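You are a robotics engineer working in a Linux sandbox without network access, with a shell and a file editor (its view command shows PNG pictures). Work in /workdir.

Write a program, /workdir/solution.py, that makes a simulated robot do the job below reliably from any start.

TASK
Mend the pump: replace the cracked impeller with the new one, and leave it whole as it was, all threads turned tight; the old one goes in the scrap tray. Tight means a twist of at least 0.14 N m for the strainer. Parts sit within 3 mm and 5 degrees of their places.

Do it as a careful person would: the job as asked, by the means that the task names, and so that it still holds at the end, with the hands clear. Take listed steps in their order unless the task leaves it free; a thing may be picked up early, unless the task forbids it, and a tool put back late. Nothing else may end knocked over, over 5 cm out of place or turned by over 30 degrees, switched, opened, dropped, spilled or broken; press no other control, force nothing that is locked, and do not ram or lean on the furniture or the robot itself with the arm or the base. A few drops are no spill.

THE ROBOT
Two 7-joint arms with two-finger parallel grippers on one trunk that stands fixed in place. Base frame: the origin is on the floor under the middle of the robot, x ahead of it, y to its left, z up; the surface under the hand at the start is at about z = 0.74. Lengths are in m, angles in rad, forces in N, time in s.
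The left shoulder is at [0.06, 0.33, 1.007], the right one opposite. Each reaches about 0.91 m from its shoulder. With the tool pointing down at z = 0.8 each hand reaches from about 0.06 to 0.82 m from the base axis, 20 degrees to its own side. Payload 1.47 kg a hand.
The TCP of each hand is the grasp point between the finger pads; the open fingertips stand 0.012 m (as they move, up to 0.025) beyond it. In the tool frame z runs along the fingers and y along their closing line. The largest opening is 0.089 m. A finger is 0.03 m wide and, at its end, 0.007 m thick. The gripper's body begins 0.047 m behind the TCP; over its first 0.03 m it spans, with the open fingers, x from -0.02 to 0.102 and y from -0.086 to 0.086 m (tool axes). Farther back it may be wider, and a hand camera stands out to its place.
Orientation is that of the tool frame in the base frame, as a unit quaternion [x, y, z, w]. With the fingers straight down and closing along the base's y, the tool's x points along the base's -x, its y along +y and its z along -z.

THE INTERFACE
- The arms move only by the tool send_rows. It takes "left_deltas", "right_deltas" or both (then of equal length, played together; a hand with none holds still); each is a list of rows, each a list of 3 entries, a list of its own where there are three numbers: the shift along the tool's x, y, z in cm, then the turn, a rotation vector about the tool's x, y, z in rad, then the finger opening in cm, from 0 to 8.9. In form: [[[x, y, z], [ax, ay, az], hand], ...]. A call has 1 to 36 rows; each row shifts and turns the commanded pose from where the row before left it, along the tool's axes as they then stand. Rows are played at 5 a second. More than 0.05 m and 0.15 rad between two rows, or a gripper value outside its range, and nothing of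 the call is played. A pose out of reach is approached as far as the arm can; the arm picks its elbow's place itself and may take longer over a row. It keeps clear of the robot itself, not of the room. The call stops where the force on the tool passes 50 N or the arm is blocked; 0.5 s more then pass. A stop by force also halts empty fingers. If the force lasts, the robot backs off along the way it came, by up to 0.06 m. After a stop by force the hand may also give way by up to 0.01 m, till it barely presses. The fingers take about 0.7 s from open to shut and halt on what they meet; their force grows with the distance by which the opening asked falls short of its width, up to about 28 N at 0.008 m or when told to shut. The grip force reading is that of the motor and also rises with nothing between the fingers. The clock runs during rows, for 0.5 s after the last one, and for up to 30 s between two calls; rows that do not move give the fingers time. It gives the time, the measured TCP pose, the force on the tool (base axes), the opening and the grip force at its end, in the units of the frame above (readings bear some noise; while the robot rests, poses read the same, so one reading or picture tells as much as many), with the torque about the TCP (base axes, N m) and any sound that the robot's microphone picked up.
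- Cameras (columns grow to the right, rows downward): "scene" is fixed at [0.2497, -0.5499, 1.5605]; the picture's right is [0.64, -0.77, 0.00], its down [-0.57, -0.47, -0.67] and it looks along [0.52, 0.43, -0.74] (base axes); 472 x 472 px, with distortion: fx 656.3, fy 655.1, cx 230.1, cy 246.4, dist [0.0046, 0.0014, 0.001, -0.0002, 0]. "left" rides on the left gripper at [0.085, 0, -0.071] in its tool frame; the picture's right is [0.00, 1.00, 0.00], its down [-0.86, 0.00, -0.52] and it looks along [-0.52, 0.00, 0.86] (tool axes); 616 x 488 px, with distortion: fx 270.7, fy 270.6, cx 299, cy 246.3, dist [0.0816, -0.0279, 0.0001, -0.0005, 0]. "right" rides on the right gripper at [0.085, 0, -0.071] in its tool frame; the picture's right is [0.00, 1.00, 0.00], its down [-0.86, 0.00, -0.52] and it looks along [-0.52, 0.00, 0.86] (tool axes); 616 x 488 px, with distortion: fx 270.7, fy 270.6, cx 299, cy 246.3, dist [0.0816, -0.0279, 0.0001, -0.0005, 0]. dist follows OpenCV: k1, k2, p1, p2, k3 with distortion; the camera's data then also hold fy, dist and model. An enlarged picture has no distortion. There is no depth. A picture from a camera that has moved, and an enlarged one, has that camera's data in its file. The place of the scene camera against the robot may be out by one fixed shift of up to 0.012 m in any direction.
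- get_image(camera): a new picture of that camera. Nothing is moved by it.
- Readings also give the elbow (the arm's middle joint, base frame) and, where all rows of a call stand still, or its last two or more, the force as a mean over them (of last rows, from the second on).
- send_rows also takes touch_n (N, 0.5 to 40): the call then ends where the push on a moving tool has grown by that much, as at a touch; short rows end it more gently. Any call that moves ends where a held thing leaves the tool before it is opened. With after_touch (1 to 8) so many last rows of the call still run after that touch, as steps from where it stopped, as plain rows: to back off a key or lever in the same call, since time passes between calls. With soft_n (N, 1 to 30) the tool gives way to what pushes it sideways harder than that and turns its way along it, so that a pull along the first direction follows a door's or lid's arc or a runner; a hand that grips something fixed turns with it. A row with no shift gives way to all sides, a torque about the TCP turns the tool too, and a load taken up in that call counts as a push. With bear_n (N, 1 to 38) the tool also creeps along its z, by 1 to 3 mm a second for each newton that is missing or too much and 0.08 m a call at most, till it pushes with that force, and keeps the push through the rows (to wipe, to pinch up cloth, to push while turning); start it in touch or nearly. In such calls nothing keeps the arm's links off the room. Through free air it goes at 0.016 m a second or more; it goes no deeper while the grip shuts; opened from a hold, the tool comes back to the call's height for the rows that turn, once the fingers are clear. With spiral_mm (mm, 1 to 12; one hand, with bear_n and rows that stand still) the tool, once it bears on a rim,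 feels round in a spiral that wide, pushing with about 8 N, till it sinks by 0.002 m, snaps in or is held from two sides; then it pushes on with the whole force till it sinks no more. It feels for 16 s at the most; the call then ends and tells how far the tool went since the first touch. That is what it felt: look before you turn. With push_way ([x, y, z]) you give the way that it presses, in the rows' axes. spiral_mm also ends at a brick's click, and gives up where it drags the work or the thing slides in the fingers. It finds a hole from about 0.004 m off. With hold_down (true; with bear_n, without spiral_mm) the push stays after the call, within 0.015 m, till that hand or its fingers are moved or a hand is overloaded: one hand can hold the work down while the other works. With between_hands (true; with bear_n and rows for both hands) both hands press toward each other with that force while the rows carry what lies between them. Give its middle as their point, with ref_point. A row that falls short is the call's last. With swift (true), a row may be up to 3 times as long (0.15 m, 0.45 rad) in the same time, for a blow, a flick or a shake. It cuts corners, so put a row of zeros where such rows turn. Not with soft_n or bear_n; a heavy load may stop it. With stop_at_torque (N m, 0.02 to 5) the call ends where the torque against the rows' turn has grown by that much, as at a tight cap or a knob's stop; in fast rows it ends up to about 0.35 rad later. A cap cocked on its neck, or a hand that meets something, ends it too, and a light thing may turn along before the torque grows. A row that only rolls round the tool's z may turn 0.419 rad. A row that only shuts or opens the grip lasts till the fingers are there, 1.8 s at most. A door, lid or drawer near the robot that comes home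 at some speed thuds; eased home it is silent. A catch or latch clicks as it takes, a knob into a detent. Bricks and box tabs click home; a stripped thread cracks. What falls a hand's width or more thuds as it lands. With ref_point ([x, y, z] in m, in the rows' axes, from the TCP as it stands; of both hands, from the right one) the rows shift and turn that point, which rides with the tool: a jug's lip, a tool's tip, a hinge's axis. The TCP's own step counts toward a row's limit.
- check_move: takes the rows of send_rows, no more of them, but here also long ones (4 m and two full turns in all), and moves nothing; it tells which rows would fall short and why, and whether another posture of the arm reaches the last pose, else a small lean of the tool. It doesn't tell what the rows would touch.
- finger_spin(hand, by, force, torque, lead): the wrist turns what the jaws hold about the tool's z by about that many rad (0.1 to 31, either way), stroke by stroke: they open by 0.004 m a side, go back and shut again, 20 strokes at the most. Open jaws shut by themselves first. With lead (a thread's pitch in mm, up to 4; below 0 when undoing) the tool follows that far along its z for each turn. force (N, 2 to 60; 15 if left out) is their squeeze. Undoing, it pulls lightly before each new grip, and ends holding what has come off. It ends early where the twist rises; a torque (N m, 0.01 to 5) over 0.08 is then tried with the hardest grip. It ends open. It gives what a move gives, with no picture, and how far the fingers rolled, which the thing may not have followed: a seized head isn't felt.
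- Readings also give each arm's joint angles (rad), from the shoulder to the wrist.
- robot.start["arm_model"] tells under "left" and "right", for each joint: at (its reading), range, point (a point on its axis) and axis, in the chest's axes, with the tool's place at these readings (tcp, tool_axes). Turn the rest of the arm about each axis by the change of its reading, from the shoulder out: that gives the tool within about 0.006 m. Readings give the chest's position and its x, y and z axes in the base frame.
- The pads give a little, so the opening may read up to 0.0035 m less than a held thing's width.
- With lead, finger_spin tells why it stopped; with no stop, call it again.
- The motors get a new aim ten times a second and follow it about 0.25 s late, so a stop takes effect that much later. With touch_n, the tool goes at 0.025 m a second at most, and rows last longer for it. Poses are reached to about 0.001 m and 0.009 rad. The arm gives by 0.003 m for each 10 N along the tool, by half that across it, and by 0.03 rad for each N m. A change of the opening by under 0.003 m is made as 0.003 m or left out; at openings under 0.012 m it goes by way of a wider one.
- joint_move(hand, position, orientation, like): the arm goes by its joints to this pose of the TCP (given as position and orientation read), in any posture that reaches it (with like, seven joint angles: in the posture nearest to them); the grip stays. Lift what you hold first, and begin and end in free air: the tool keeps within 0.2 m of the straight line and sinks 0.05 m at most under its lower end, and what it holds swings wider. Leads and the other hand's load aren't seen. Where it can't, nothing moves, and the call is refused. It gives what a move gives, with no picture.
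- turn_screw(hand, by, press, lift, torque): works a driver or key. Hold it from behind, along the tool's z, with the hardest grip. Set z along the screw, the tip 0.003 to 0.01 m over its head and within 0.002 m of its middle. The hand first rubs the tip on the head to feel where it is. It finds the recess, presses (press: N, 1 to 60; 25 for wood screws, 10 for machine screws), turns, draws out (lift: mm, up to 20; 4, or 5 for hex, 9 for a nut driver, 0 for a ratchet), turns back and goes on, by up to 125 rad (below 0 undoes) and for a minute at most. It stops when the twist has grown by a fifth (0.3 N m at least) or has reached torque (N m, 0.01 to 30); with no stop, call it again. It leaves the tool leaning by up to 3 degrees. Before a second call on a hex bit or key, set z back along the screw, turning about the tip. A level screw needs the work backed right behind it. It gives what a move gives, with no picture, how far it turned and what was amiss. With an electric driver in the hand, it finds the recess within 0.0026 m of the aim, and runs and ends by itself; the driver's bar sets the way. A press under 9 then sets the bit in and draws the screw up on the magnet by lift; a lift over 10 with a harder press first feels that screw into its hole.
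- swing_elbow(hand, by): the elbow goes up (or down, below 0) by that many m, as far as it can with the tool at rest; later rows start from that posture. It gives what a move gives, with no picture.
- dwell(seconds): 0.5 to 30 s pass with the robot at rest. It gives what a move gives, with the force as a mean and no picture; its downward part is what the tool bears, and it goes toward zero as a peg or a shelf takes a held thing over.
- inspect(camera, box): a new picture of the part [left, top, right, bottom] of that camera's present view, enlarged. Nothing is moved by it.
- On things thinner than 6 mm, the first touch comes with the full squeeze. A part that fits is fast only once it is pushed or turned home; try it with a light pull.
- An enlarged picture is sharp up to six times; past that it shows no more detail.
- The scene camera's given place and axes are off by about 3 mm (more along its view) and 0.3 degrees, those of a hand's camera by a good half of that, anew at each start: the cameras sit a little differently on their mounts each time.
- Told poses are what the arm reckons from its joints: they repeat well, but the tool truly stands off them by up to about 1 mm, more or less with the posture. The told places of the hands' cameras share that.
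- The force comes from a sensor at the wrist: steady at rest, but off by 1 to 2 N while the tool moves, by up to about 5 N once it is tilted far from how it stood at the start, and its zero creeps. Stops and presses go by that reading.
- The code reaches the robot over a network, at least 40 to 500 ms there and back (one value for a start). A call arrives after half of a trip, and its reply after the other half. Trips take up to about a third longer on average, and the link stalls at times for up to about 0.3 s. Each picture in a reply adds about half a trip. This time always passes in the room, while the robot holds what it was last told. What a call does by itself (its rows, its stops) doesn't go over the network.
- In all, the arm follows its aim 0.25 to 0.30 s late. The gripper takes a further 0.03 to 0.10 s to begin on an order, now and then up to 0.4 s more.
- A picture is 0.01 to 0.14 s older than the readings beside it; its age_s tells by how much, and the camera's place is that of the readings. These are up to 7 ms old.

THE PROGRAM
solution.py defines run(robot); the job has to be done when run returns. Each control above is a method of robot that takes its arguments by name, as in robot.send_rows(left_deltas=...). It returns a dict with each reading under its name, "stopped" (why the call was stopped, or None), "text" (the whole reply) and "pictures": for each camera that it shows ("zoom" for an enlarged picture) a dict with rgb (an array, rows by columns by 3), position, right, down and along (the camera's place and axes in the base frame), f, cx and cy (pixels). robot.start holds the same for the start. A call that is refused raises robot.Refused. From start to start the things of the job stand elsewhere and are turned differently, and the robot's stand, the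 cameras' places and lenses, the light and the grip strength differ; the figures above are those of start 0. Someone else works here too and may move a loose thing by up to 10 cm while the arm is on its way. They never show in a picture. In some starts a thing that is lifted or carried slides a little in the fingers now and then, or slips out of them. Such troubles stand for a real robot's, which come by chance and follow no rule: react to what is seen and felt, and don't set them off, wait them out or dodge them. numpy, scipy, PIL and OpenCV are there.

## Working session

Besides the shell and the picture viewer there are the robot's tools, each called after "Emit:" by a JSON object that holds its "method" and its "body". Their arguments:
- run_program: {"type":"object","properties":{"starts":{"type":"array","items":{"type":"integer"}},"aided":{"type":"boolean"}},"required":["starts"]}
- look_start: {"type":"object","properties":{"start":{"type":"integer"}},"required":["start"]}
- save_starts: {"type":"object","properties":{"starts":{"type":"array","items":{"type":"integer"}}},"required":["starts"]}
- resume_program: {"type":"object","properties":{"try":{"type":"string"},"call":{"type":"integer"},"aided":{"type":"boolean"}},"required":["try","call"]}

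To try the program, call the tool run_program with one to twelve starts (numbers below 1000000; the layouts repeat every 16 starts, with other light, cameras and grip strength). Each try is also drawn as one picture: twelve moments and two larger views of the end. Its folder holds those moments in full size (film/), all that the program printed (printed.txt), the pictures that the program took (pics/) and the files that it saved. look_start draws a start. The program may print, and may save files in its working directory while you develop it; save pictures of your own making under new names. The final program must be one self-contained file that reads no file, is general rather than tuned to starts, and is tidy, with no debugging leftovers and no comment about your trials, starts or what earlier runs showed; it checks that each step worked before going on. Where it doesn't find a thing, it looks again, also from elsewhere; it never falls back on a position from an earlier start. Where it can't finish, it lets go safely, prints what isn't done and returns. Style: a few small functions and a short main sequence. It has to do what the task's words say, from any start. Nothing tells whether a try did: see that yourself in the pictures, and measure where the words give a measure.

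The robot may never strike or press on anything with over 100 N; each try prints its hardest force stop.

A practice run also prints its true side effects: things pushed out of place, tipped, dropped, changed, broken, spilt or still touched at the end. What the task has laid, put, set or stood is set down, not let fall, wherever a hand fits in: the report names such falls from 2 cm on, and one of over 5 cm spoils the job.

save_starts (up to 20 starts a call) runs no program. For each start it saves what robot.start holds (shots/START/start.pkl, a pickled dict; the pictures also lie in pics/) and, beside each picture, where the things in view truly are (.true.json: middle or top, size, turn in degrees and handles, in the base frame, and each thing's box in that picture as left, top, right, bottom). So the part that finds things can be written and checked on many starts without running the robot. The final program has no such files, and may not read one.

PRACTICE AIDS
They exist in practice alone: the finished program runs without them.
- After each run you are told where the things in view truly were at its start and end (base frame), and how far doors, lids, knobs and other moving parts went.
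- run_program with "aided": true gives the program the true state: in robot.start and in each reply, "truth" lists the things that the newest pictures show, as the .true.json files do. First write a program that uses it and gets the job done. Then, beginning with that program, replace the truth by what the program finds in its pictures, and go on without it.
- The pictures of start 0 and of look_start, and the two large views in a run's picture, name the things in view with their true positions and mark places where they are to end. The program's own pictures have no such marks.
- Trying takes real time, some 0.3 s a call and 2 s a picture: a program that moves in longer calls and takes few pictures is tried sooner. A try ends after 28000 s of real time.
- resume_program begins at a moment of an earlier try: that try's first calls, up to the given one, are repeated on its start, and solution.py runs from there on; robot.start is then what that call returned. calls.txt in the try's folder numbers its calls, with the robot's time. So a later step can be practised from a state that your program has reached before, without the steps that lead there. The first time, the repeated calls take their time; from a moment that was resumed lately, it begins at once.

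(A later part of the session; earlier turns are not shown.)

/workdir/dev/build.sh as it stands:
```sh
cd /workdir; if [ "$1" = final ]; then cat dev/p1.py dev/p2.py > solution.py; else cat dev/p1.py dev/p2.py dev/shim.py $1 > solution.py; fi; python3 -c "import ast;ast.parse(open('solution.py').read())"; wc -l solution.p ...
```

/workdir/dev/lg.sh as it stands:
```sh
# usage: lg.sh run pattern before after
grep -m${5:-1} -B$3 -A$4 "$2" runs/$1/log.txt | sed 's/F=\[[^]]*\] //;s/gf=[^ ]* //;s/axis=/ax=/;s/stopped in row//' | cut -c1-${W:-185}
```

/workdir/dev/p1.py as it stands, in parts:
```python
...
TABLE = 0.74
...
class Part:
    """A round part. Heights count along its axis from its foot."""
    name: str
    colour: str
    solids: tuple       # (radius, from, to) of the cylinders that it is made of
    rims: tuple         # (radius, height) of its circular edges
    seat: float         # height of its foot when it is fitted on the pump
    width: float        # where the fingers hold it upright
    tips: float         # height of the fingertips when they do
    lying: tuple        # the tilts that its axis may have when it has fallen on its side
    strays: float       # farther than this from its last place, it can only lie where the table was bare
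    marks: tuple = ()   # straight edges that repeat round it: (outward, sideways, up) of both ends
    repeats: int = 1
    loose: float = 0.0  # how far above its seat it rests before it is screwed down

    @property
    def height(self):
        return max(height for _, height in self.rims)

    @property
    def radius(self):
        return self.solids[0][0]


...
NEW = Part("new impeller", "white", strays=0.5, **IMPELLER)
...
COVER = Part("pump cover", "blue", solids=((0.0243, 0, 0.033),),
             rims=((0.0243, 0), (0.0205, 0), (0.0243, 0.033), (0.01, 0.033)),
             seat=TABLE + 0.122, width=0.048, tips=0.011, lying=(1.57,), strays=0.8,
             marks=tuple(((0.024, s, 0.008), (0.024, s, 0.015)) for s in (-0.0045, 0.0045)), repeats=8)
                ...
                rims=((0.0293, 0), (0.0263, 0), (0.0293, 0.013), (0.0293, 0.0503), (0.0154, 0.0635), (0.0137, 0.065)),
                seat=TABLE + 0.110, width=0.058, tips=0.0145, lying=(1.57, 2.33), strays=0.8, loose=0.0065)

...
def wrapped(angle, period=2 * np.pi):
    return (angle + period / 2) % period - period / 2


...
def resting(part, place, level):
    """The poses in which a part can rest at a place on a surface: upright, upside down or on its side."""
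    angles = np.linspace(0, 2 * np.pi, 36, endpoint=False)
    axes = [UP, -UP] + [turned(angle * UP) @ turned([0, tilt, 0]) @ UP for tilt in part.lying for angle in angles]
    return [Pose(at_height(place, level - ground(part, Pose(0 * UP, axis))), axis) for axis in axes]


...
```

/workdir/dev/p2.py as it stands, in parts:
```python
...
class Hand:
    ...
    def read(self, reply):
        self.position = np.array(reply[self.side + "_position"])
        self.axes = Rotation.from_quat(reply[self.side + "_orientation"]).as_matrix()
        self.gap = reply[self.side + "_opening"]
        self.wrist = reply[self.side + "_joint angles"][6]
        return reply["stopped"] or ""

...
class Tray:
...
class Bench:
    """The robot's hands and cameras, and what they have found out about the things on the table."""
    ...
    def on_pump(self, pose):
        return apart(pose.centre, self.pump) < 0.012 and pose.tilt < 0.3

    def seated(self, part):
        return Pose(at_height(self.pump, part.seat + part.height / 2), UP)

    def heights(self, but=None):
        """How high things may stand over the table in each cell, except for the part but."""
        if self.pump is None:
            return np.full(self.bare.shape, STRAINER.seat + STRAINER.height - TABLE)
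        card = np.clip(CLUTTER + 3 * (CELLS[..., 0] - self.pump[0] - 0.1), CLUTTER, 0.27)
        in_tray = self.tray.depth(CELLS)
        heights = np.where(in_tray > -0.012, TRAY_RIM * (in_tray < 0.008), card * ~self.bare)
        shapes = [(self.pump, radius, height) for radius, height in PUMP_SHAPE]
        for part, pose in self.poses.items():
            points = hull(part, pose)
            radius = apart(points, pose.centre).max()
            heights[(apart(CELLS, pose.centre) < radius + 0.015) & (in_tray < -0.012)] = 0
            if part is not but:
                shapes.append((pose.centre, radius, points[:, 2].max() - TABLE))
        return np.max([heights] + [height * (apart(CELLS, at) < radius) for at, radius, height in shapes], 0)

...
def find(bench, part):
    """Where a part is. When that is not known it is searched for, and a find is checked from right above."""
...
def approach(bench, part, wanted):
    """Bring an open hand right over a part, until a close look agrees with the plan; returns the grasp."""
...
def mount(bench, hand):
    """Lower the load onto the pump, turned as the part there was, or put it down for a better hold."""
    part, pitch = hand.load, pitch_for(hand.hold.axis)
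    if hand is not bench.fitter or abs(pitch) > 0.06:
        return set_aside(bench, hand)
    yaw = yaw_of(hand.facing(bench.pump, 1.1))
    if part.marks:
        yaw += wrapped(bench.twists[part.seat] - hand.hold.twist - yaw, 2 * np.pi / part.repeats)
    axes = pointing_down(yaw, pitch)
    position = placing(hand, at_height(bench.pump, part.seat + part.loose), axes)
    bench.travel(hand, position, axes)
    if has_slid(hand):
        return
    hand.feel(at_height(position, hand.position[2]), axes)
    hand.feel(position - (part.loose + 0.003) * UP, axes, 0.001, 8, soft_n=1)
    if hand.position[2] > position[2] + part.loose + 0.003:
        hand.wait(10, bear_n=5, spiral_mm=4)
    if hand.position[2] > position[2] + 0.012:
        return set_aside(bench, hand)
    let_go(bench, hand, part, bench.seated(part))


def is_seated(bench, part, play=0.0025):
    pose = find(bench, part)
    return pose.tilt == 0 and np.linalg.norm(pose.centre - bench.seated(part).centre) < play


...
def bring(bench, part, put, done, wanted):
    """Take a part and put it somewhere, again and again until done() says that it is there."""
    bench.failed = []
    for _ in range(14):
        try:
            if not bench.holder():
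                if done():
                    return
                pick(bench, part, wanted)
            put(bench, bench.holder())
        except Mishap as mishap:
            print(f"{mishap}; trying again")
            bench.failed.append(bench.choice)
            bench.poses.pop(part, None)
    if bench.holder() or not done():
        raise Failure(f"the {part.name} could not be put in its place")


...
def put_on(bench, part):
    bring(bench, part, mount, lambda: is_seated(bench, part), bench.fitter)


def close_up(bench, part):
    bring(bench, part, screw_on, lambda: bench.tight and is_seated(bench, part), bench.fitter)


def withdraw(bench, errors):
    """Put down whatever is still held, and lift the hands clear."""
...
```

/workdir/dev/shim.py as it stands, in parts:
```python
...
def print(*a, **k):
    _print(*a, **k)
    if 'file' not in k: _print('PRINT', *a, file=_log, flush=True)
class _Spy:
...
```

```bash
cd /workdir && for r in 017_start102 017_start103 019_start117 016_start41 016_start38; do echo == $r; grep -n "truth.*cracked\|PRINT\|INJ\|STOP.*held\|throw_out.*release" runs/$r/log.txt | sed 's/F=.*STOP/STOP/;s/F=.*//' | cut -c1-140 | grep -A7 -B4 -m1 "cracked impeller slipped"; done
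```

```text
== 017_start102
78:    truth #66 cracked impeller [0.57, 0.01, 0.92] yaw=-90.0 tilt=0 z=[0.909, 0.932]
82:    truth #69 cracked impeller [0.549, 0.196, 0.793] yaw=-84.0 tilt=0 z=[0.782, 0.805]
83:#71 t=210 throw_out>scrap>put_down>feel l p=[0.5505 0.1957 0.8046] yaw=25 tilt=0.2 STOP stopped in row 9 (left hand): the held thing left
84:    truth #71 cracked impeller [0.544, 0.199, 0.755] yaw=-84.0 tilt=0 z=[0.744, 0.767]
85:PRINT the cracked impeller slipped out of the fingers; trying again
146:PRINT the new impeller is not where it was thought to be; trying again
160:#159 t=402 put_on>mount>cross l p=[ 0.4536 -0.1939  0.8157] yaw=-1 tilt=0.2 STOP stopped in row 8 (left hand): the held thing left the t
162:PRINT the new impeller slipped out of the fingers; trying again
246:PRINT The pump is mended.
== 017_start103
77:    truth #69 cracked impeller [0.62, 0.06, 0.919] yaw=-90.0 tilt=0 z=[0.908, 0.931]
81:    truth #72 cracked impeller [0.682, 0.288, 0.794] yaw=-5.0 tilt=0 z=[0.782, 0.805]
82:#74 t=213 throw_out>scrap>put_down>feel l p=[0.6816 0.2887 0.8044] yaw=105 tilt=0.0 STOP stopped in row 10 (left hand): the held thing le
83:    truth #74 cracked impeller [0.683, 0.288, 0.755] yaw=-4.0 tilt=0 z=[0.744, 0.767]
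84:PRINT the cracked impeller slipped out of the fingers; trying again
189:PRINT The pump is mended.
== 019_start117
100:#84 t=279 throw_out>scrap>cross l p=[0.5756 0.0427 0.8967] yaw=21 tilt=0.1 STOP stopped in row 10 (left hand): the held thing left the t
101:    truth #84 cracked impeller [0.534, 0.039, 0.753] yaw=-42.0 tilt=127 z=[0.727, 0.779]
102:#85 t=280 throw_out>scrap>cross>release l p=[0.5752 0.043  0.8965] yaw=21 tilt=0.1 
103:    truth #85 cracked impeller [0.532, 0.039, 0.753] yaw=-42.0 tilt=127 z=[0.727, 0.779]
104:PRINT the cracked impeller slipped out of the fingers; trying again
120:    truth #105 cracked impeller [0.532, 0.04, 0.793] yaw=-42.0 tilt=127 z=[0.767, 0.819]
121:    truth #106 cracked impeller [0.532, 0.039, 0.793] yaw=-42.0 tilt=127 z=[0.767, 0.819]
125:    truth #108 cracked impeller [0.531, 0.039, 0.848] yaw=-43.0 tilt=127 z=[0.822, 0.874]
127:    truth #109 cracked impeller [0.736, 0.153, 0.79] yaw=1.0 tilt=101 z=[0.764, 0.815]
129:    truth #111 cracked impeller [0.736, 0.153, 0.76] yaw=1.0 tilt=101 z=[0.734, 0.786]
130:#112 t=352 throw_out>scrap>put_down>let_go>release l p=[0.7365 0.1564 0.7784] yaw=72 tilt=0.2 
131:    truth #112 cracked impeller [0.734, 0.147, 0.757] yaw=28.0 tilt=127 z=[0.731, 0.783]
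== 016_start41
76:    truth #70 cracked impeller [0.619, -0.04, 0.92] yaw=-90.0 tilt=0 z=[0.908, 0.931]
77:    truth #71 cracked impeller [0.62, -0.041, 0.92] yaw=-90.0 tilt=0 z=[0.908, 0.931]
80:#73 t=244 throw_out>scrap>cross r p=[0.5818 0.1969 0.8102] yaw=-6 tilt=7.1 STOP stopped in row 20 (right hand): the held thing left the t
81:    truth #73 cracked impeller [0.585, 0.2, 0.755] yaw=-77.0 tilt=0 z=[0.744, 0.767]
82:PRINT the cracked impeller slipped out of the fingers; trying again
83:#74 t=246 throw_out>find>viewpoints>rise r p=[0.5811 0.1963 0.8238] yaw=-6 tilt=7.0 STOP stopped in row 1 (right hand): the held thing le
84:PRINT the right hand did not get to [0.582 0.197 0.96 ]: stopped in row 1 (right hand): the held thing left the tool; the commanded pose 
125:INJECTED DROP
127:PRINT the new impeller slipped out of the fingers; trying again
135:PRINT the new impeller is not where it was thought to be; trying again
147:INJECTED DROP
149:PRINT the new impeller slipped out of the fingers; trying again
== 016_start38
81:    truth #67 cracked impeller [0.57, 0.01, 0.88] yaw=-90.0 tilt=1 z=[0.868, 0.891]
83:    truth #68 cracked impeller [0.57, 0.01, 0.919] yaw=-90.0 tilt=1 z=[0.907, 0.931]
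87:    truth #71 cracked impeller [0.555, 0.167, 0.755] yaw=-71.0 tilt=0 z=[0.744, 0.767]
88:INJECTED DROP
90:PRINT the cracked impeller slipped out of the fingers; trying again
115:INJECTED DROP
117:PRINT the new impeller slipped out of the fingers; trying again
131:INJECTED DROP
133:PRINT the new impeller slipped out of the fingers; trying again
222:PRINT The pump is mended.
```

```bash
cd /workdir && grep "scrap" runs/017_start105/log.txt | sed 's/F=.*//' | cut -c1-120; cat > solution.py <<'E'
def run(robot):
    z = [0, 0, 0]
    s = 'left' if robot.start['left_opening'] < 0.02 else 'right'
    r = robot.send_rows(**{s + '_deltas': [[[0, 0, -1], z, 0]] * 4 + [[z, z, 0]] * 2 + [[z, z, 4]] * 6 + [[[0, 0, -2], z, 4]] * 4})
    print(r['text'][:300])
E
```

```text
    truth #8 scrap tray [0.589, 0.203, 0.751] yaw=-89.0 tilt=0 z=[0.74, 0.762]
#67 t=206 throw_out>scrap>cross r p=[0.5885 0.1976 0.8107] yaw=-7 tilt=8.1 
#69 t=209 throw_out>scrap>put_down>feel r p=[0.5875 0.1978 0.7849] yaw=-7 tilt=8.1 
#70 t=210 throw_out>scrap>put_down>let_go>release r p=[0.5874 0.1979 0.785 ] yaw=-7 tilt=8.2 
#71 t=211 throw_out>scrap>put_down>let_go>rise r p=[0.5879 0.1982 0.809 ] yaw=-7 tilt=8.3 
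```

Emit:
{"method": "resume_program", "body": {"try": "017_start105", "call": 67, "aided": true}}

```text
start 105: the program ran to its end; ended at 210 s after 1 calls; force stops 0; side effects: none; picture: runs/020_start105/film.png
truly, at the start (base frame, m): new impeller middle [0.522, -0.332, 0.751], turned -113.0 degrees; pump cover middle [0.62, -0.04, 0.878], turned -90.0 degrees; strainer middle [0.62, -0.04, 0.883], turned -90.0 degrees; scrap tray top [0.589, 0.203, 0.744], turned -89.0 degrees; call insert middle [0.315, 0.12, 0.771], turned -86.0 degrees
truly, at the end (base frame, m): new impeller middle [0.522, -0.332, 0.751], turned -113.0 degrees; pump cover middle [0.48, 0.054, 0.756], turned -75.0 degrees; strainer middle [0.501, -0.159, 0.772], turned 172.0 degrees; cracked impeller middle [0.589, 0.199, 0.755], turned -86.0 degrees; scrap tray top [0.589, 0.203, 0.744], turned -89.0 degrees; scrap tray middle [0.589, 0.203, 0.751], turned -89.0 degrees; leaflet middle [0.84, 0.076, 0.873], turned -88.0 degrees; call insert middle [0.315, 0.12, 0.771], turned -86.0 degrees
time: 209.8
left_position: [0.3002, 0.3595, 1.12]
left_orientation: [-0.306, 0.952, -0.001, -0.001]
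left_wrist_force: [0.0, 0.0, -0.1]
left_wrist_torque: [0.01, -0.02, 0.01]
left_opening: 0.0889
left_gripper_force: 0.1
left_joint angles: [0.396, -0.822, -0.284, 2.227, -0.206, 1.714, -2.347]
left_elb
```

```bash
cd /workdir && python3 - <<'E'
def sub(f, a, b):
    s = open(f).read(); assert s.count(a) == 1, (a, s.count(a)); open(f, 'w').write(s.replace(a, b))
p1, p2 = 'dev/p1.py', 'dev/p2.py'
sub(p2, """        yaw += wrapped(bench.twists[part.seat] - hand.hold.twist - yaw, 2 * np.pi / part.repeats)
""", """        yaw += bench.turn_needed(part, hand.hold.twist + yaw)
""")
sub(p2, """    def heights(self, but=None):
""", """    def turn_needed(self, part, twist):
        \"\"\"The least turn that lines a part up with how the one on its seat was found.\"\"\"
        return wrapped(self.twists[part.seat] - twist, 2 * np.pi / part.repeats)

    def heights(self, but=None):
""")
sub(p2, """    bring(bench, part, mount, lambda: is_seated(bench, part), bench.fitter)
""", """    def done():
        return is_seated(bench, part) and abs(bench.turn_needed(part, bench.poses[part].twist)) < 0.07

    bring(bench, part, mount, done, bench.fitter)
""")
E
sh dev/build.sh
```

```text
1089 solution.py
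```

Emit:
{"method": "run_program", "body": {"starts": [117,118,123,124,125,126,127,128,129,130,131,132], "aided": true}}

```text
start 117: the program ran to its end; ended at 616 s after 189 calls; force stops 0; side effects: none; picture: runs/021_start117/film.png
truly, at the start (base frame, m): new impeller middle [0.741, -0.034, 0.751], turned -9.0 degrees; pump cover middle [0.62, -0.04, 0.878], turned -90.0 degrees; strainer middle [0.62, -0.04, 0.883], turned -90.0 degrees; scrap tray top [0.74, 0.15, 0.744], turned -80.0 degrees; call insert middle [0.315, 0.12, 0.771], turned -86.0 degrees
truly, at the end (base frame, m): new impeller middle [0.62, -0.04, 0.879], turned -30.0 degrees; pump cover middle [0.62, -0.04, 0.878], turned -90.0 degrees; strainer middle [0.62, -0.04, 0.883], turned -164.0 degrees; cracked impeller middle [0.738, 0.153, 0.755], turned -49.0 degrees; scrap tray top [0.74, 0.15, 0.744], turned -80.0 degrees; scrap tray middle [0.74, 0.15, 0.751], turned -80.0 degrees; leaflet middle [0.927, 0.019, 0.873], turned -88.0 degrees; call insert middle [0.315, 0.12, 0.771], turned -86.0 degrees
The pump is mended.

start 118: the program ran to its end; ended at 582 s after 165 calls; force stops 0; side effects: none; picture: runs/021_start118/film.png
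truly, at the start (base frame, m): new impeller middle [0.652, -0.196, 0.751], turned 161.0 degrees; pump cover middle [0.57, 0.01, 0.878], turned -90.0 degrees; strainer middle [0.57, 0.01, 0.883], turned -90.0 degrees; scrap tray top [0.556, 0.198, 0.744], turned -67.0 degrees; call insert middle [0.265, 0.17, 0.771], turned -86.0 degrees; scrap tray middle [0.556, 0.198, 0.751], turned -67.0 degrees
truly, at the end (base frame, m): new impeller middle [0.57, 0.01, 0.879], turned 150.0 degrees; pump cover middle [0.571, 0.01, 0.878], turned -90.0 degrees; strainer middle [0.57, 0.01, 0.883], turned -63.0 degrees; cracked impeller middle [0.552, 0.198, 0.755], turned -65.0 degrees; scrap tray top [0.556, 0.198, 0.744], turned -67.0 degrees; leaflet middle [0.784, 0.095, 0.873], turned -90.0 degrees; scrap tray middle [0.556, 0.198, 0.751], turned -67.0 degrees; call insert middle [0.265, 0.17, 0.771], turned -86.0 degrees
The pump is mended.

start 123: the program ran to its end; ended at 530 s after 152 calls; force stops 0; side effects: none; picture: runs/021_start123/film.png
truly, at the start (base frame, m): new impeller middle [0.599, -0.298, 0.751], turned 99.0 degrees; pump cover middle [0.67, -0.04, 0.878], turned -90.0 degrees; strainer middle [0.67, -0.04, 0.883], turned -90.0 degrees; scrap tray top [0.618, 0.16, 0.744], turned -59.0 degrees; call insert middle [0.365, 0.12, 0.771], turned -86.0 degrees
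truly, at the end (base frame, m): pump cover middle [0.67, -0.04, 0.878], turned -90.0 degrees; strainer middle [0.67, -0.04, 0.883], turned 153.0 degrees; cracked impeller middle [0.622, 0.16, 0.755], turned -51.0 degrees; scrap tray top [0.618, 0.16, 0.744], turned -59.0 degrees; leaflet middle [0.915, -0.114, 0.873], turned -91.0 degrees; scrap tray middle [0.618, 0.16, 0.751], turned -59.0 degrees; call insert middle [0.365, 0.12, 0.771], turned -86.0 degrees
The pump is mended.

start 124: the program ran to its end; ended at 532 s after 168 calls; force stops 0; side effects: none; picture: runs/021_start124/film.png
truly, at the start (base frame, m): new impeller middle [0.676, -0.199, 0.751], turned -12.0 degrees; pump cover middle [0.67, 0.01, 0.878], turned -90.0 degrees; strainer middle [0.67, 0.01, 0.883], turned -90.0 degrees; scrap tray top [0.625, 0.195, 0.744], turned -72.0 degrees; call insert middle [0.365, 0.17, 0.771], turned -86.0 degrees; scrap tray middle [0.625, 0.195, 0.751], turned -72.0 degrees
truly, at the end (base frame, m): pump cover middle [0.67, 0.009, 0.878], turned -45.0 degrees; strainer middle [0.67, 0.01, 0.883], turned -57.0 degrees; cracked impeller middle [0.617, 0.194, 0.755], turned -77.0 degrees; scrap tray top [0.625, 0.195, 0.744], turned -72.0 degrees; leaflet middle [0.899, 0.134, 0.873], turned -88.0 degrees; scrap tray middle [0.625, 0.195, 0.751], turned -72.0 degrees; call insert middle [0.365, 0.17, 0.771], turned -86.0 degrees
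The pump is mended.

start 125: the program ran to its end; ended at 481 s after 157 calls; force stops 0; side effects: none; picture: runs/021_start125/film.png
truly, at the start (base frame, m): new impeller middle [0.528, 0.005, 0.751], turned 106.0 degrees; pump cover middle [0.67, 0.01, 0.878], turned -90.0 degrees; strainer middle [0.67, 0.01, 0.883], turned -90.0 degrees; scrap tray top [0.692, 0.235, 0.744], turned -115.0 degrees; call insert middle [0.365, 0.17, 0.771], turned -86.0 degrees
truly, at the end (base frame, m): pump cover middle [0.67, 0.01, 0.878], turned -45.0 degrees; strainer middle [0.67, 0.01, 0.883], turned -24.0 degrees; cracked impeller middle [0.687, 0.229, 0.755], turned -59.0 degrees; scrap tray top [0.692, 0.235, 0.744], turned -115.0 degrees; leaflet middle [0.933, 0.121, 0.873], turned -81.0 degrees; scrap tray middle [0.692, 0.235, 0.751], turned -115.0 degrees; call insert middle [0.365, 0.17, 0.771], turned -86.0 degrees
The pump is mended.

start 126: the program ran to its end; ended at 542 s after 162 calls; force stops 0; side effects: none; picture: runs/021_start126/film.png
truly, at the start (base frame, m): new impeller middle [0.708, -0.219, 0.751], turned 90.0 degrees; pump cover middle [0.62, -0.09, 0.878], turned -90.0 degrees; strainer middle [0.62, -0.09, 0.883], turned -90.0 degrees; scrap tray top [0.627, 0.149, 0.744], turned -90.0 degrees; call insert middle [0.315, 0.07, 0.771], turned -86.0 degrees
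truly, at the end (base frame, m): pump cover middle [0.62, -0.091, 0.878], turned -90.0 degrees; strainer middle [0.62, -0.09, 0.883], turned -120.0 degrees; cracked impeller middle [0.626, 0.143, 0.755], turned -72.0 degrees; scrap tray top [0.627, 0.149, 0.744], turned -90.0 degrees; leaflet middle [0.903, -0.147, 0.873], turned -86.0 degrees; scrap tray middle [0.627, 0.149, 0.751], turned -90.0 degrees; call insert middle [0.315, 0.07, 0.771], turned -86.0 degrees
the strainer is not where it was thought to be; trying again
The pump is mended.

start 127: the program ran to its end; ended at 492 s after 152 calls; force stops 0; side effects: none; picture: runs/021_start127/film.png
truly, at the start (base frame, m): new impeller middle [0.634, -0.062, 0.751], turned -49.0 degrees; pump cover middle [0.67, 0.06, 0.878], turned -90.0 degrees; strainer middle [0.67, 0.06, 0.883], turned -90.0 degrees; scrap tray top [0.606, 0.289, 0.744], turned -66.0 degrees; call insert middle [0.365, 0.22, 0.771], turned -86.0 degrees; scrap tray middle [0.606, 0.289, 0.751], turned -66.0 degrees
truly, at the end (base frame, m): pump cover middle [0.67, 0.059, 0.878], turned -135.0 degrees; strainer middle [0.67, 0.06, 0.883], turned -96.0 degrees; cracked impeller middle [0.597, 0.293, 0.755], turned -83.0 degrees; scrap tray top [0.606, 0.289, 0.744], turned -66.0 degrees; leaflet middle [0.914, 0.043, 0.873], turned -98.0 degrees; scrap tray middle [0.606, 0.289, 0.751], turned -66.0 degrees; call insert middle [0.365, 0.22, 0.771], turned -86.0 degrees
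The pump is mended.

start 128: the program ran to its end; ended at 879 s after 244 calls; force stops 0; side effects: strainer on the floor; picture: runs/021_start128/film.png
truly, at the start (base frame, m): new impeller middle [0.631, -0.296, 0.751], turned -70.0 degrees; pump cover middle [0.67, -0.14, 0.878], turned -90.0 degrees; strainer middle [0.67, -0.14, 0.883], turned -90.0 degrees; scrap tray top [0.608, 0.043, 0.744], turned -125.0 degrees; call insert middle [0.365, 0.02, 0.771], turned -86.0 degrees
truly, at the end (base frame, m): new impeller middle [0.67, -0.14, 0.879], turned -70.0 degrees; pump cover middle [0.684, -0.136, 0.884], turned -126.0 degrees; strainer middle [0.296, -0.118, 0.029], turned -25.0 degrees; cracked impeller middle [0.609, 0.045, 0.755], turned -84.0 degrees; scrap tray top [0.608, 0.043, 0.744], turned -125.0 degrees; call insert middle [0.365, 0.02, 0.771], turned -86.0 degrees; scrap tray middle [0.608, 0.043, 0.751], turned -125.0 degrees
the strainer is not where it was thought to be; trying again
the strainer slipped out of the fingers; trying again
Stopped, as the strainer was not found. Not done: screw the strainer on.

start 129: the program ran to its end; ended at 653 s after 224 calls; force stops 0; side effects: none; picture: runs/021_start129/film.png
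truly, at the start (base frame, m): new impeller middle [0.43, -0.098, 0.751], turned -15.0 degrees; pump cover middle [0.62, -0.04, 0.878], turned -90.0 degrees; strainer middle [0.62, -0.04, 0.883], turned -90.0 degrees; scrap tray top [0.642, 0.169, 0.744], turned -109.0 degrees; call insert middle [0.315, 0.12, 0.771], turned -86.0 degrees
truly, at the end (base frame, m): pump cover middle [0.62, -0.039, 0.878], turned 135.0 degrees; strainer middle [0.62, -0.04, 0.883], turned -176.0 degrees; cracked impeller middle [0.641, 0.168, 0.755], turned -73.0 degrees; scrap tray top [0.642, 0.169, 0.744], turned -109.0 degrees; scrap tray middle [0.642, 0.169, 0.751], turned -109.0 degrees; leaflet middle [0.929, -0.112, 0.873], turned -80.0 degrees; call insert middle [0.315, 0.12, 0.771], turned -86.0 degrees
the pump cover slipped out of the fingers; trying again
the strainer slipped out of the fingers; trying again
The pump is mended.

start 130: the program ran to its end; ended at 500 s after 151 calls; force stops 0; side effects: none; picture: runs/021_start130/film.png
truly, at the start (base frame, m): new impeller middle [0.546, -0.161, 0.751], turned -167.0 degrees; pump cover middle [0.67, -0.04, 0.878], turned -90.0 degrees; strainer middle [0.67, -0.04, 0.883], turned -90.0 degrees; scrap tray top [0.601, 0.125, 0.744], turned -101.0 degrees; call insert middle [0.365, 0.12, 0.771], turned -86.0 degrees; scrap tray middle [0.601, 0.125, 0.751], turned -101.0 degrees
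truly, at the end (base frame, m): pump cover middle [0.671, -0.04, 0.878], turned -91.0 degrees; strainer middle [0.67, -0.04, 0.883], turned -75.0 degrees; cracked impeller middle [0.597, 0.124, 0.755], turned -75.0 degrees; scrap tray top [0.601, 0.125, 0.744], turned -101.0 degrees; leaflet middle [0.875, -0.136, 0.873], turned -79.0 degrees; scrap tray middle [0.601, 0.125, 0.751], turned -101.0 degrees; call insert middle [0.365, 0.12, 0.771], turned -86.0 degrees
The pump is mended.

start 131: the program ran to its end; ended at 577 s after 169 calls; force stops 0; side effects: none; picture: runs/021_start131/film.png
truly, at the start (base frame, m): new impeller middle [0.624, -0.273, 0.751], turned 6.0 degrees; pump cover middle [0.62, -0.04, 0.878], turned -90.0 degrees; strainer middle [0.62, -0.04, 0.883], turned -90.0 degrees; scrap tray top [0.695, 0.165, 0.744], turned -76.0 degrees; call insert middle [0.315, 0.12, 0.771], turned -86.0 degrees; scrap tray middle [0.695, 0.165, 0.751], turned -76.0 degrees; mouthpiece middle [0.6, -0.44, 0.754], turned -90.0 degrees; call barrel middle [0.57, -0.52, 0.776], turned -90.0 degrees
truly, at the end (base frame, m): pump cover middle [0.619, -0.04, 0.878], turned -90.0 degrees; strainer middle [0.62, -0.04, 0.883], turned -123.0 degrees; cracked impeller middle [0.699, 0.16, 0.755], turned -77.0 degrees; scrap tray top [0.695, 0.165, 0.744], turned -76.0 degrees; scrap tray middle [0.695, 0.165, 0.751], turned -76.0 degrees; leaflet middle [0.905, 0.065, 0.873], turned -81.0 degrees; call insert middle [0.315, 0.12, 0.771], turned -86.0 degrees
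The pump is mended.

start 132: the program ran to its end; ended at 635 s after 195 calls; force stops 0; side effects: none; picture: runs/021_start132/film.png
truly, at the start (base frame, m): new impeller middle [0.473, -0.183, 0.751], turned -25.0 degrees; pump cover middle [0.67, -0.14, 0.878], turned -90.0 degrees; strainer middle [0.67, -0.14, 0.883], turned -90.0 degrees; scrap tray top [0.693, 0.069, 0.744], turned -51.0 degrees; call insert middle [0.365, 0.02, 0.771], turned -86.0 degrees
truly, at the end (base frame, m): pump cover middle [0.671, -0.14, 0.878], turned -92.0 degrees; strainer middle [0.67, -0.14, 0.883], turned 47.0 degrees; cracked impeller middle [0.69, 0.07, 0.755], turned 173.0 degrees; scrap tray top [0.693, 0.069, 0.744], turned -51.0 degrees; leaflet middle [0.924, -0.145, 0.873], turned -94.0 degrees; scrap tray middle [0.693, 0.069, 0.751], turned -51.0 degrees; call insert middle [0.365, 0.02, 0.771], turned -86.0 degrees
the strainer has slid in the fingers
the strainer slipped out of the fingers; trying again
The pump is mended.
```

```bash
cd /workdir && W=175 sh dev/lg.sh 021_start128 "strainer slipped" 16 4 | grep -v "^    truth.*call\|^--"; echo; echo "--- all real slips so far"; for f in runs/01[79]_*/log.txt runs/021_*/log.txt; do grep -H "STOP.*held thing" $f | sed 's/F=.*STOP stopped in//;s/(.*//;s/runs\///;s/\/log.txt//' | cut -c1-150; done
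```

```text
    fit34 #136 strainer [ 0.4593 -0.265   0.7731] ax=[-0.  0.  1.] score=0.77 err=[0.2989 0.0265 1.1246] tilt=0
#137 t=376 close_up>pick>approach>visit>feel r p=[ 0.46   -0.2649  0.8486] yaw=-43 tilt=0.2 op=0.0815 q=[ 0.3 -0.  -0.2  2.4 -0.   0.7 -2.2]  
    fit35 #139 strainer [ 0.4596 -0.2649  0.7729] ax=[-0.  0.  1.] score=0.75 err=[0.5598 0.1142 0.8581] tilt=0
#140 t=385 close_up>pick>feel r p=[ 0.4597 -0.2649  0.7757] yaw=-42 tilt=0.1 op=0.0815 q=[ 0.3  0.2 -0.2  2.5  0.1  0.5 -2.3]  
#141 t=386 close_up>pick r p=[ 0.4603 -0.2647  0.7767] yaw=-42 tilt=0.1 op=0.0584 q=[ 0.3  0.2 -0.1  2.5  0.1  0.5 -2.3]  
    truth #141 strainer [0.459, -0.264, 0.773] yaw=-157.0 tilt=0 z=[0.74, 0.805]
#142 t=388 close_up>pick>rise r p=[ 0.4599 -0.2646  0.8159] yaw=-42 tilt=0.1 op=0.0584 q=[ 0.3  0.1 -0.2  2.5  0.   0.6 -2.3]  
    truth #142 strainer [0.459, -0.264, 0.812] yaw=-157.0 tilt=0 z=[0.779, 0.844]
    fit36 #144 strainer [ 0.4593 -0.2639  0.8122] ax=[0. 0. 1.] score=0.65 err=[0.2769 0.0629 0.1597] tilt=0
    fit37 #144 strainer [ 0.4593 -0.2639  0.8121] ax=[0. 0. 1.] score=0.65 err=[0.2947 0.0636 0.1264] tilt=0
#145 t=395 close_up>screw_on>mount>cross r p=[ 0.6686 -0.1408  0.9497] yaw=-46 tilt=0.1 op=0.0 q=[ 0.4  0.6 -0.1  1.2  0.1  1.3 -2.1] STOP  18 (right hand): the held thing lef
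    truth #145 new impeller [0.67, -0.14, 0.879] yaw=-70.0 tilt=0 z=[0.868, 0.891]
    truth #145 pump cover [0.684, -0.136, 0.884] yaw=-126.0 tilt=30 z=[0.854, 0.915]
    truth #145 strainer [0.417, -0.203, 0.771] yaw=10.0 tilt=93 z=[0.737, 0.804]
#146 t=396 close_up>screw_on>mount>cross>release r p=[ 0.6686 -0.141   0.9494] yaw=-46 tilt=0.1 op=0.0221 q=[ 0.4  0.6 -0.1  1.2  0.1  1.3 -2.1]  
    truth #146 strainer [0.288, -0.164, 0.766] yaw=-18.0 tilt=85 z=[0.73, 0.803]
PRINT the strainer slipped out of the fingers; trying again
#147 t=397 close_up>pick>approach>find>viewpoints>rise r p=[ 0.6686 -0.1412  0.9597] yaw=-46 tilt=0.1 op=0.0221 q=[ 0.4  0.6 -0.1  1.2  0.1  1.3 -2.1]  {'heard': 'thud'}
    truth #147 strainer [0.261, -0.11, 0.032] yaw=-132.0 tilt=99 z=[-0.003, 0.067]
    truth #148 strainer [0.265, -0.108, 0.03] yaw=-69.0 tilt=93 z=[-0.002, 0.062]
    truth #149 strainer [0.271, -0.107, 0.029] yaw=-25.0 tilt=90 z=[-0.005, 0.064]

--- all real slips so far
017_start102:#71 t=210 throw_out>scrap>put_down>feel l p=[0.5505 0.1957 0.8046] yaw=25 tilt=0.2  row 9 
017_start102:#159 t=402 put_on>mount>cross l p=[ 0.4536 -0.1939  0.8157] yaw=-1 tilt=0.2  row 8 
017_start103:#74 t=213 throw_out>scrap>put_down>feel l p=[0.6816 0.2887 0.8044] yaw=105 tilt=0.0  row 10 
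017_start104:#160 t=392 close_up>screw_on>mount>cross r p=[ 0.5034 -0.2084  0.8272] yaw=-93 tilt=0.2  row 1 
017_start104:#161 t=394 close_up>pick>approach>find>viewpoints>rise r p=[ 0.5025 -0.2088  0.9609] yaw=-93 tilt=0.3  row 7 
019_start104:#129 t=422 put_on>mount>set_aside>cross>rise r p=[ 0.7763 -0.1469  0.989 ] yaw=-117 tilt=25.2  row 31 
019_start112:#111 t=339 put_on>mount>cross r p=[ 0.5987 -0.1108  0.9037] yaw=-28 tilt=0.2  row 8 
019_start113:#160 t=462 close_up>pick>rise r p=[ 0.503  -0.1605  0.8161] yaw=-99 tilt=0.2  row 7 
019_start117:#84 t=279 throw_out>scrap>cross l p=[0.5756 0.0427 0.8967] yaw=21 tilt=0.1  row 10 
021_start128:#145 t=395 close_up>screw_on>mount>cross r p=[ 0.6686 -0.1408  0.9497] yaw=-46 tilt=0.1  row 18 
021_start129:#130 t=371 put_on>mount>cross r p=[0.5516 0.0231 0.8927] yaw=-15 tilt=0.3  row 6 
021_start129:#185 t=484 close_up>screw_on>mount>cross r p=[ 0.5281 -0.1379  0.8733] yaw=124 tilt=0.2  row 8 
021_start132:#134 t=389 close_up>screw_on>mount>cross r p=[ 0.5685 -0.238   0.8657] yaw=109 tilt=0.4  row 5 
```

```bash
cd /workdir && python3 - <<'E'
def sub(f, a, b):
    s = open(f).read(); assert s.count(a) == 1, (a, s.count(a)); open(f, 'w').write(s.replace(a, b))
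p1, p2 = 'dev/p1.py', 'dev/p2.py'
sub(p2, """    bring(bench, part, screw_on, lambda: bench.tight and is_seated(bench, part), bench.fitter)
""", """    def done():
        if not bench.on_pump(find(bench, part)):
            approach(bench, COVER, bench.fitter)    # a fresh look, as the strainer may have fallen on it
            put_on(bench, COVER)
        return bench.tight and is_seated(bench, part)

    bring(bench, part, screw_on, done, bench.fitter)
""")
sub(p2, """    bench.failed = []
    for _ in range(14):""", """    for _ in range(14):""")
sub(p1, "lying=(1.57,), strays", "lying=(0.3, 0.6, 1.57), strays")
sub(p1, "lying=(1.57, 2.33), strays", "lying=(0.3, 1.57, 2.33), strays")
sub(p1, "# the tilts that its axis may have when it has fallen on its side", "# the tilts that its axis may have when it has fallen")
sub(p1, "upright, upside down or on its side.", "upright, upside down or tilted.")
E
cat > dev/res128.py <<'E'

def run(robot):
    r = _Spy(robot); pics = {}
    for c in ('left', 'right', 'scene'): pics.update(r.get_image(camera=c)['pictures'])
    r.start = {**robot.start, 'pictures': pics}
    bench = Bench(r); bench.pump = np.array([0.67, -0.14, TABLE]); bench.fitter = bench.hands[1]
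    bench.hands[1].opening = bench.hands[1].gap
    bench.tray = Tray(np.array([0.608, 0.043, 0.744]), np.radians(-125), (0.12, 0.1))
    bench.twists = {COVER.seat: -np.pi / 2}; bench.poses = {p: bench.seated(p) for p in (NEW, COVER)}
    try:
        with suppress(Mishap): approach(bench, COVER, bench.fitter)
        put_on(bench, COVER); print('seated')
    finally: withdraw(bench, (Failure, Mishap))
E
sh dev/build.sh dev/res128.py
```

```text
1107 solution.py
```

Emit:
{"method": "resume_program", "body": {"try": "021_start128", "call": 147, "aided": true}}

```text
start 128: the program ran to its end; ended at 493 s after 48 calls; force stops 0; side effects: strainer on the floor; picture: runs/022_start128/film.png
truly, at the start (base frame, m): new impeller middle [0.631, -0.296, 0.751], turned -70.0 degrees; pump cover middle [0.67, -0.14, 0.878], turned -90.0 degrees; strainer middle [0.67, -0.14, 0.883], turned -90.0 degrees; scrap tray top [0.608, 0.043, 0.744], turned -125.0 degrees; call insert middle [0.365, 0.02, 0.771], turned -86.0 degrees
truly, at the end (base frame, m): new impeller middle [0.67, -0.141, 0.879], turned -76.0 degrees; pump cover middle [0.67, -0.14, 0.878], turned -90.0 degrees; strainer middle [0.296, -0.118, 0.029], turned -25.0 degrees; cracked impeller middle [0.609, 0.045, 0.755], turned -84.0 degrees; scrap tray top [0.608, 0.043, 0.744], turned -125.0 degrees; leaflet middle [0.832, -0.237, 0.873], turned -95.0 degrees; scrap tray middle [0.608, 0.043, 0.751], turned -125.0 degrees; call insert middle [0.365, 0.02, 0.771], turned -86.0 degrees
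seated
```

```bash
cd /workdir && cp dev/p1.py dev/p1_v3.py && cp dev/p2.py dev/p2_v3.py && sh dev/build.sh final && awk 'length > 120 {print FILENAME": "FNR": "length": "$0}' dev/p1.py dev/p2.py; python3 -m pyflakes solution.py 2>&1 | head; python3 - <<'E'
import ast
t=ast.parse(open('/workdir/solution.py').read())
F=[(n.end_lineno-n.lineno+1,n.name) for n in ast.walk(t) if isinstance(n,ast.FunctionDef)]
print(len(F),sorted(F)[-10:])
names=[n.id for n in ast.walk(t) if isinstance(n,ast.Name) and isinstance(n.ctx,ast.Load)]+[n.attr for n in ast.walk(t) if isinstance(n,ast.Attribute)]
print('unused',[f for _,f in F if f not in names])
E
```

```text
1047 solution.py
dev/p1.py: 278: 121:         return 0.002 * np.abs(change[2:]).sum() - view.agreement(edges, moved, tangents @ turn.T, change[:3] @ shifts)[0]
dev/p2.py: 306: 124:             shape, (margin, floor, slope, step) = np.vstack([shape, hull(hand.load, hand.hold)]), (0.018, 0.012, 1.5, 0.015)
dev/p2.py: 474: 125:     pose = fit(view, part, [Pose(held.centre - drop * UP, axis) for drop in (0.005, 0.015, 0.025) for axis in swings], 0.015)
dev/p2.py: 492: 127:     width, tips = (part.width, part.tips) if abs(pitch) < 0.2 else (2 * part.radius, max(0.003, pose.centre[2] - floor - 0.02))
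dev/p2.py: 582: 122:     strain = sum(np.maximum(np.abs(apart(CELLS, one.shoulder) - 0.47) - 0.16, 0) for one in (hand, taker or bench.fitter))
dev/p2.py: 674: 123:     bring(bench, part, scrap, lambda: bench.tray.depth(find(bench, part).centre) > 0.015, bench.nearest(bench.tray.centre))
python3.13: No module named pyflakes
114 [(15, 'fit'), (15, 'heights'), (15, 'refine'), (16, 'find'), (17, 'measure'), (17, 'pick'), (18, 'run'), (19, 'find_pump'), (20, '__init__'), (20, 'mount')]
unused ['run', '__init__', '__init__', '__init__', '__init__']
```

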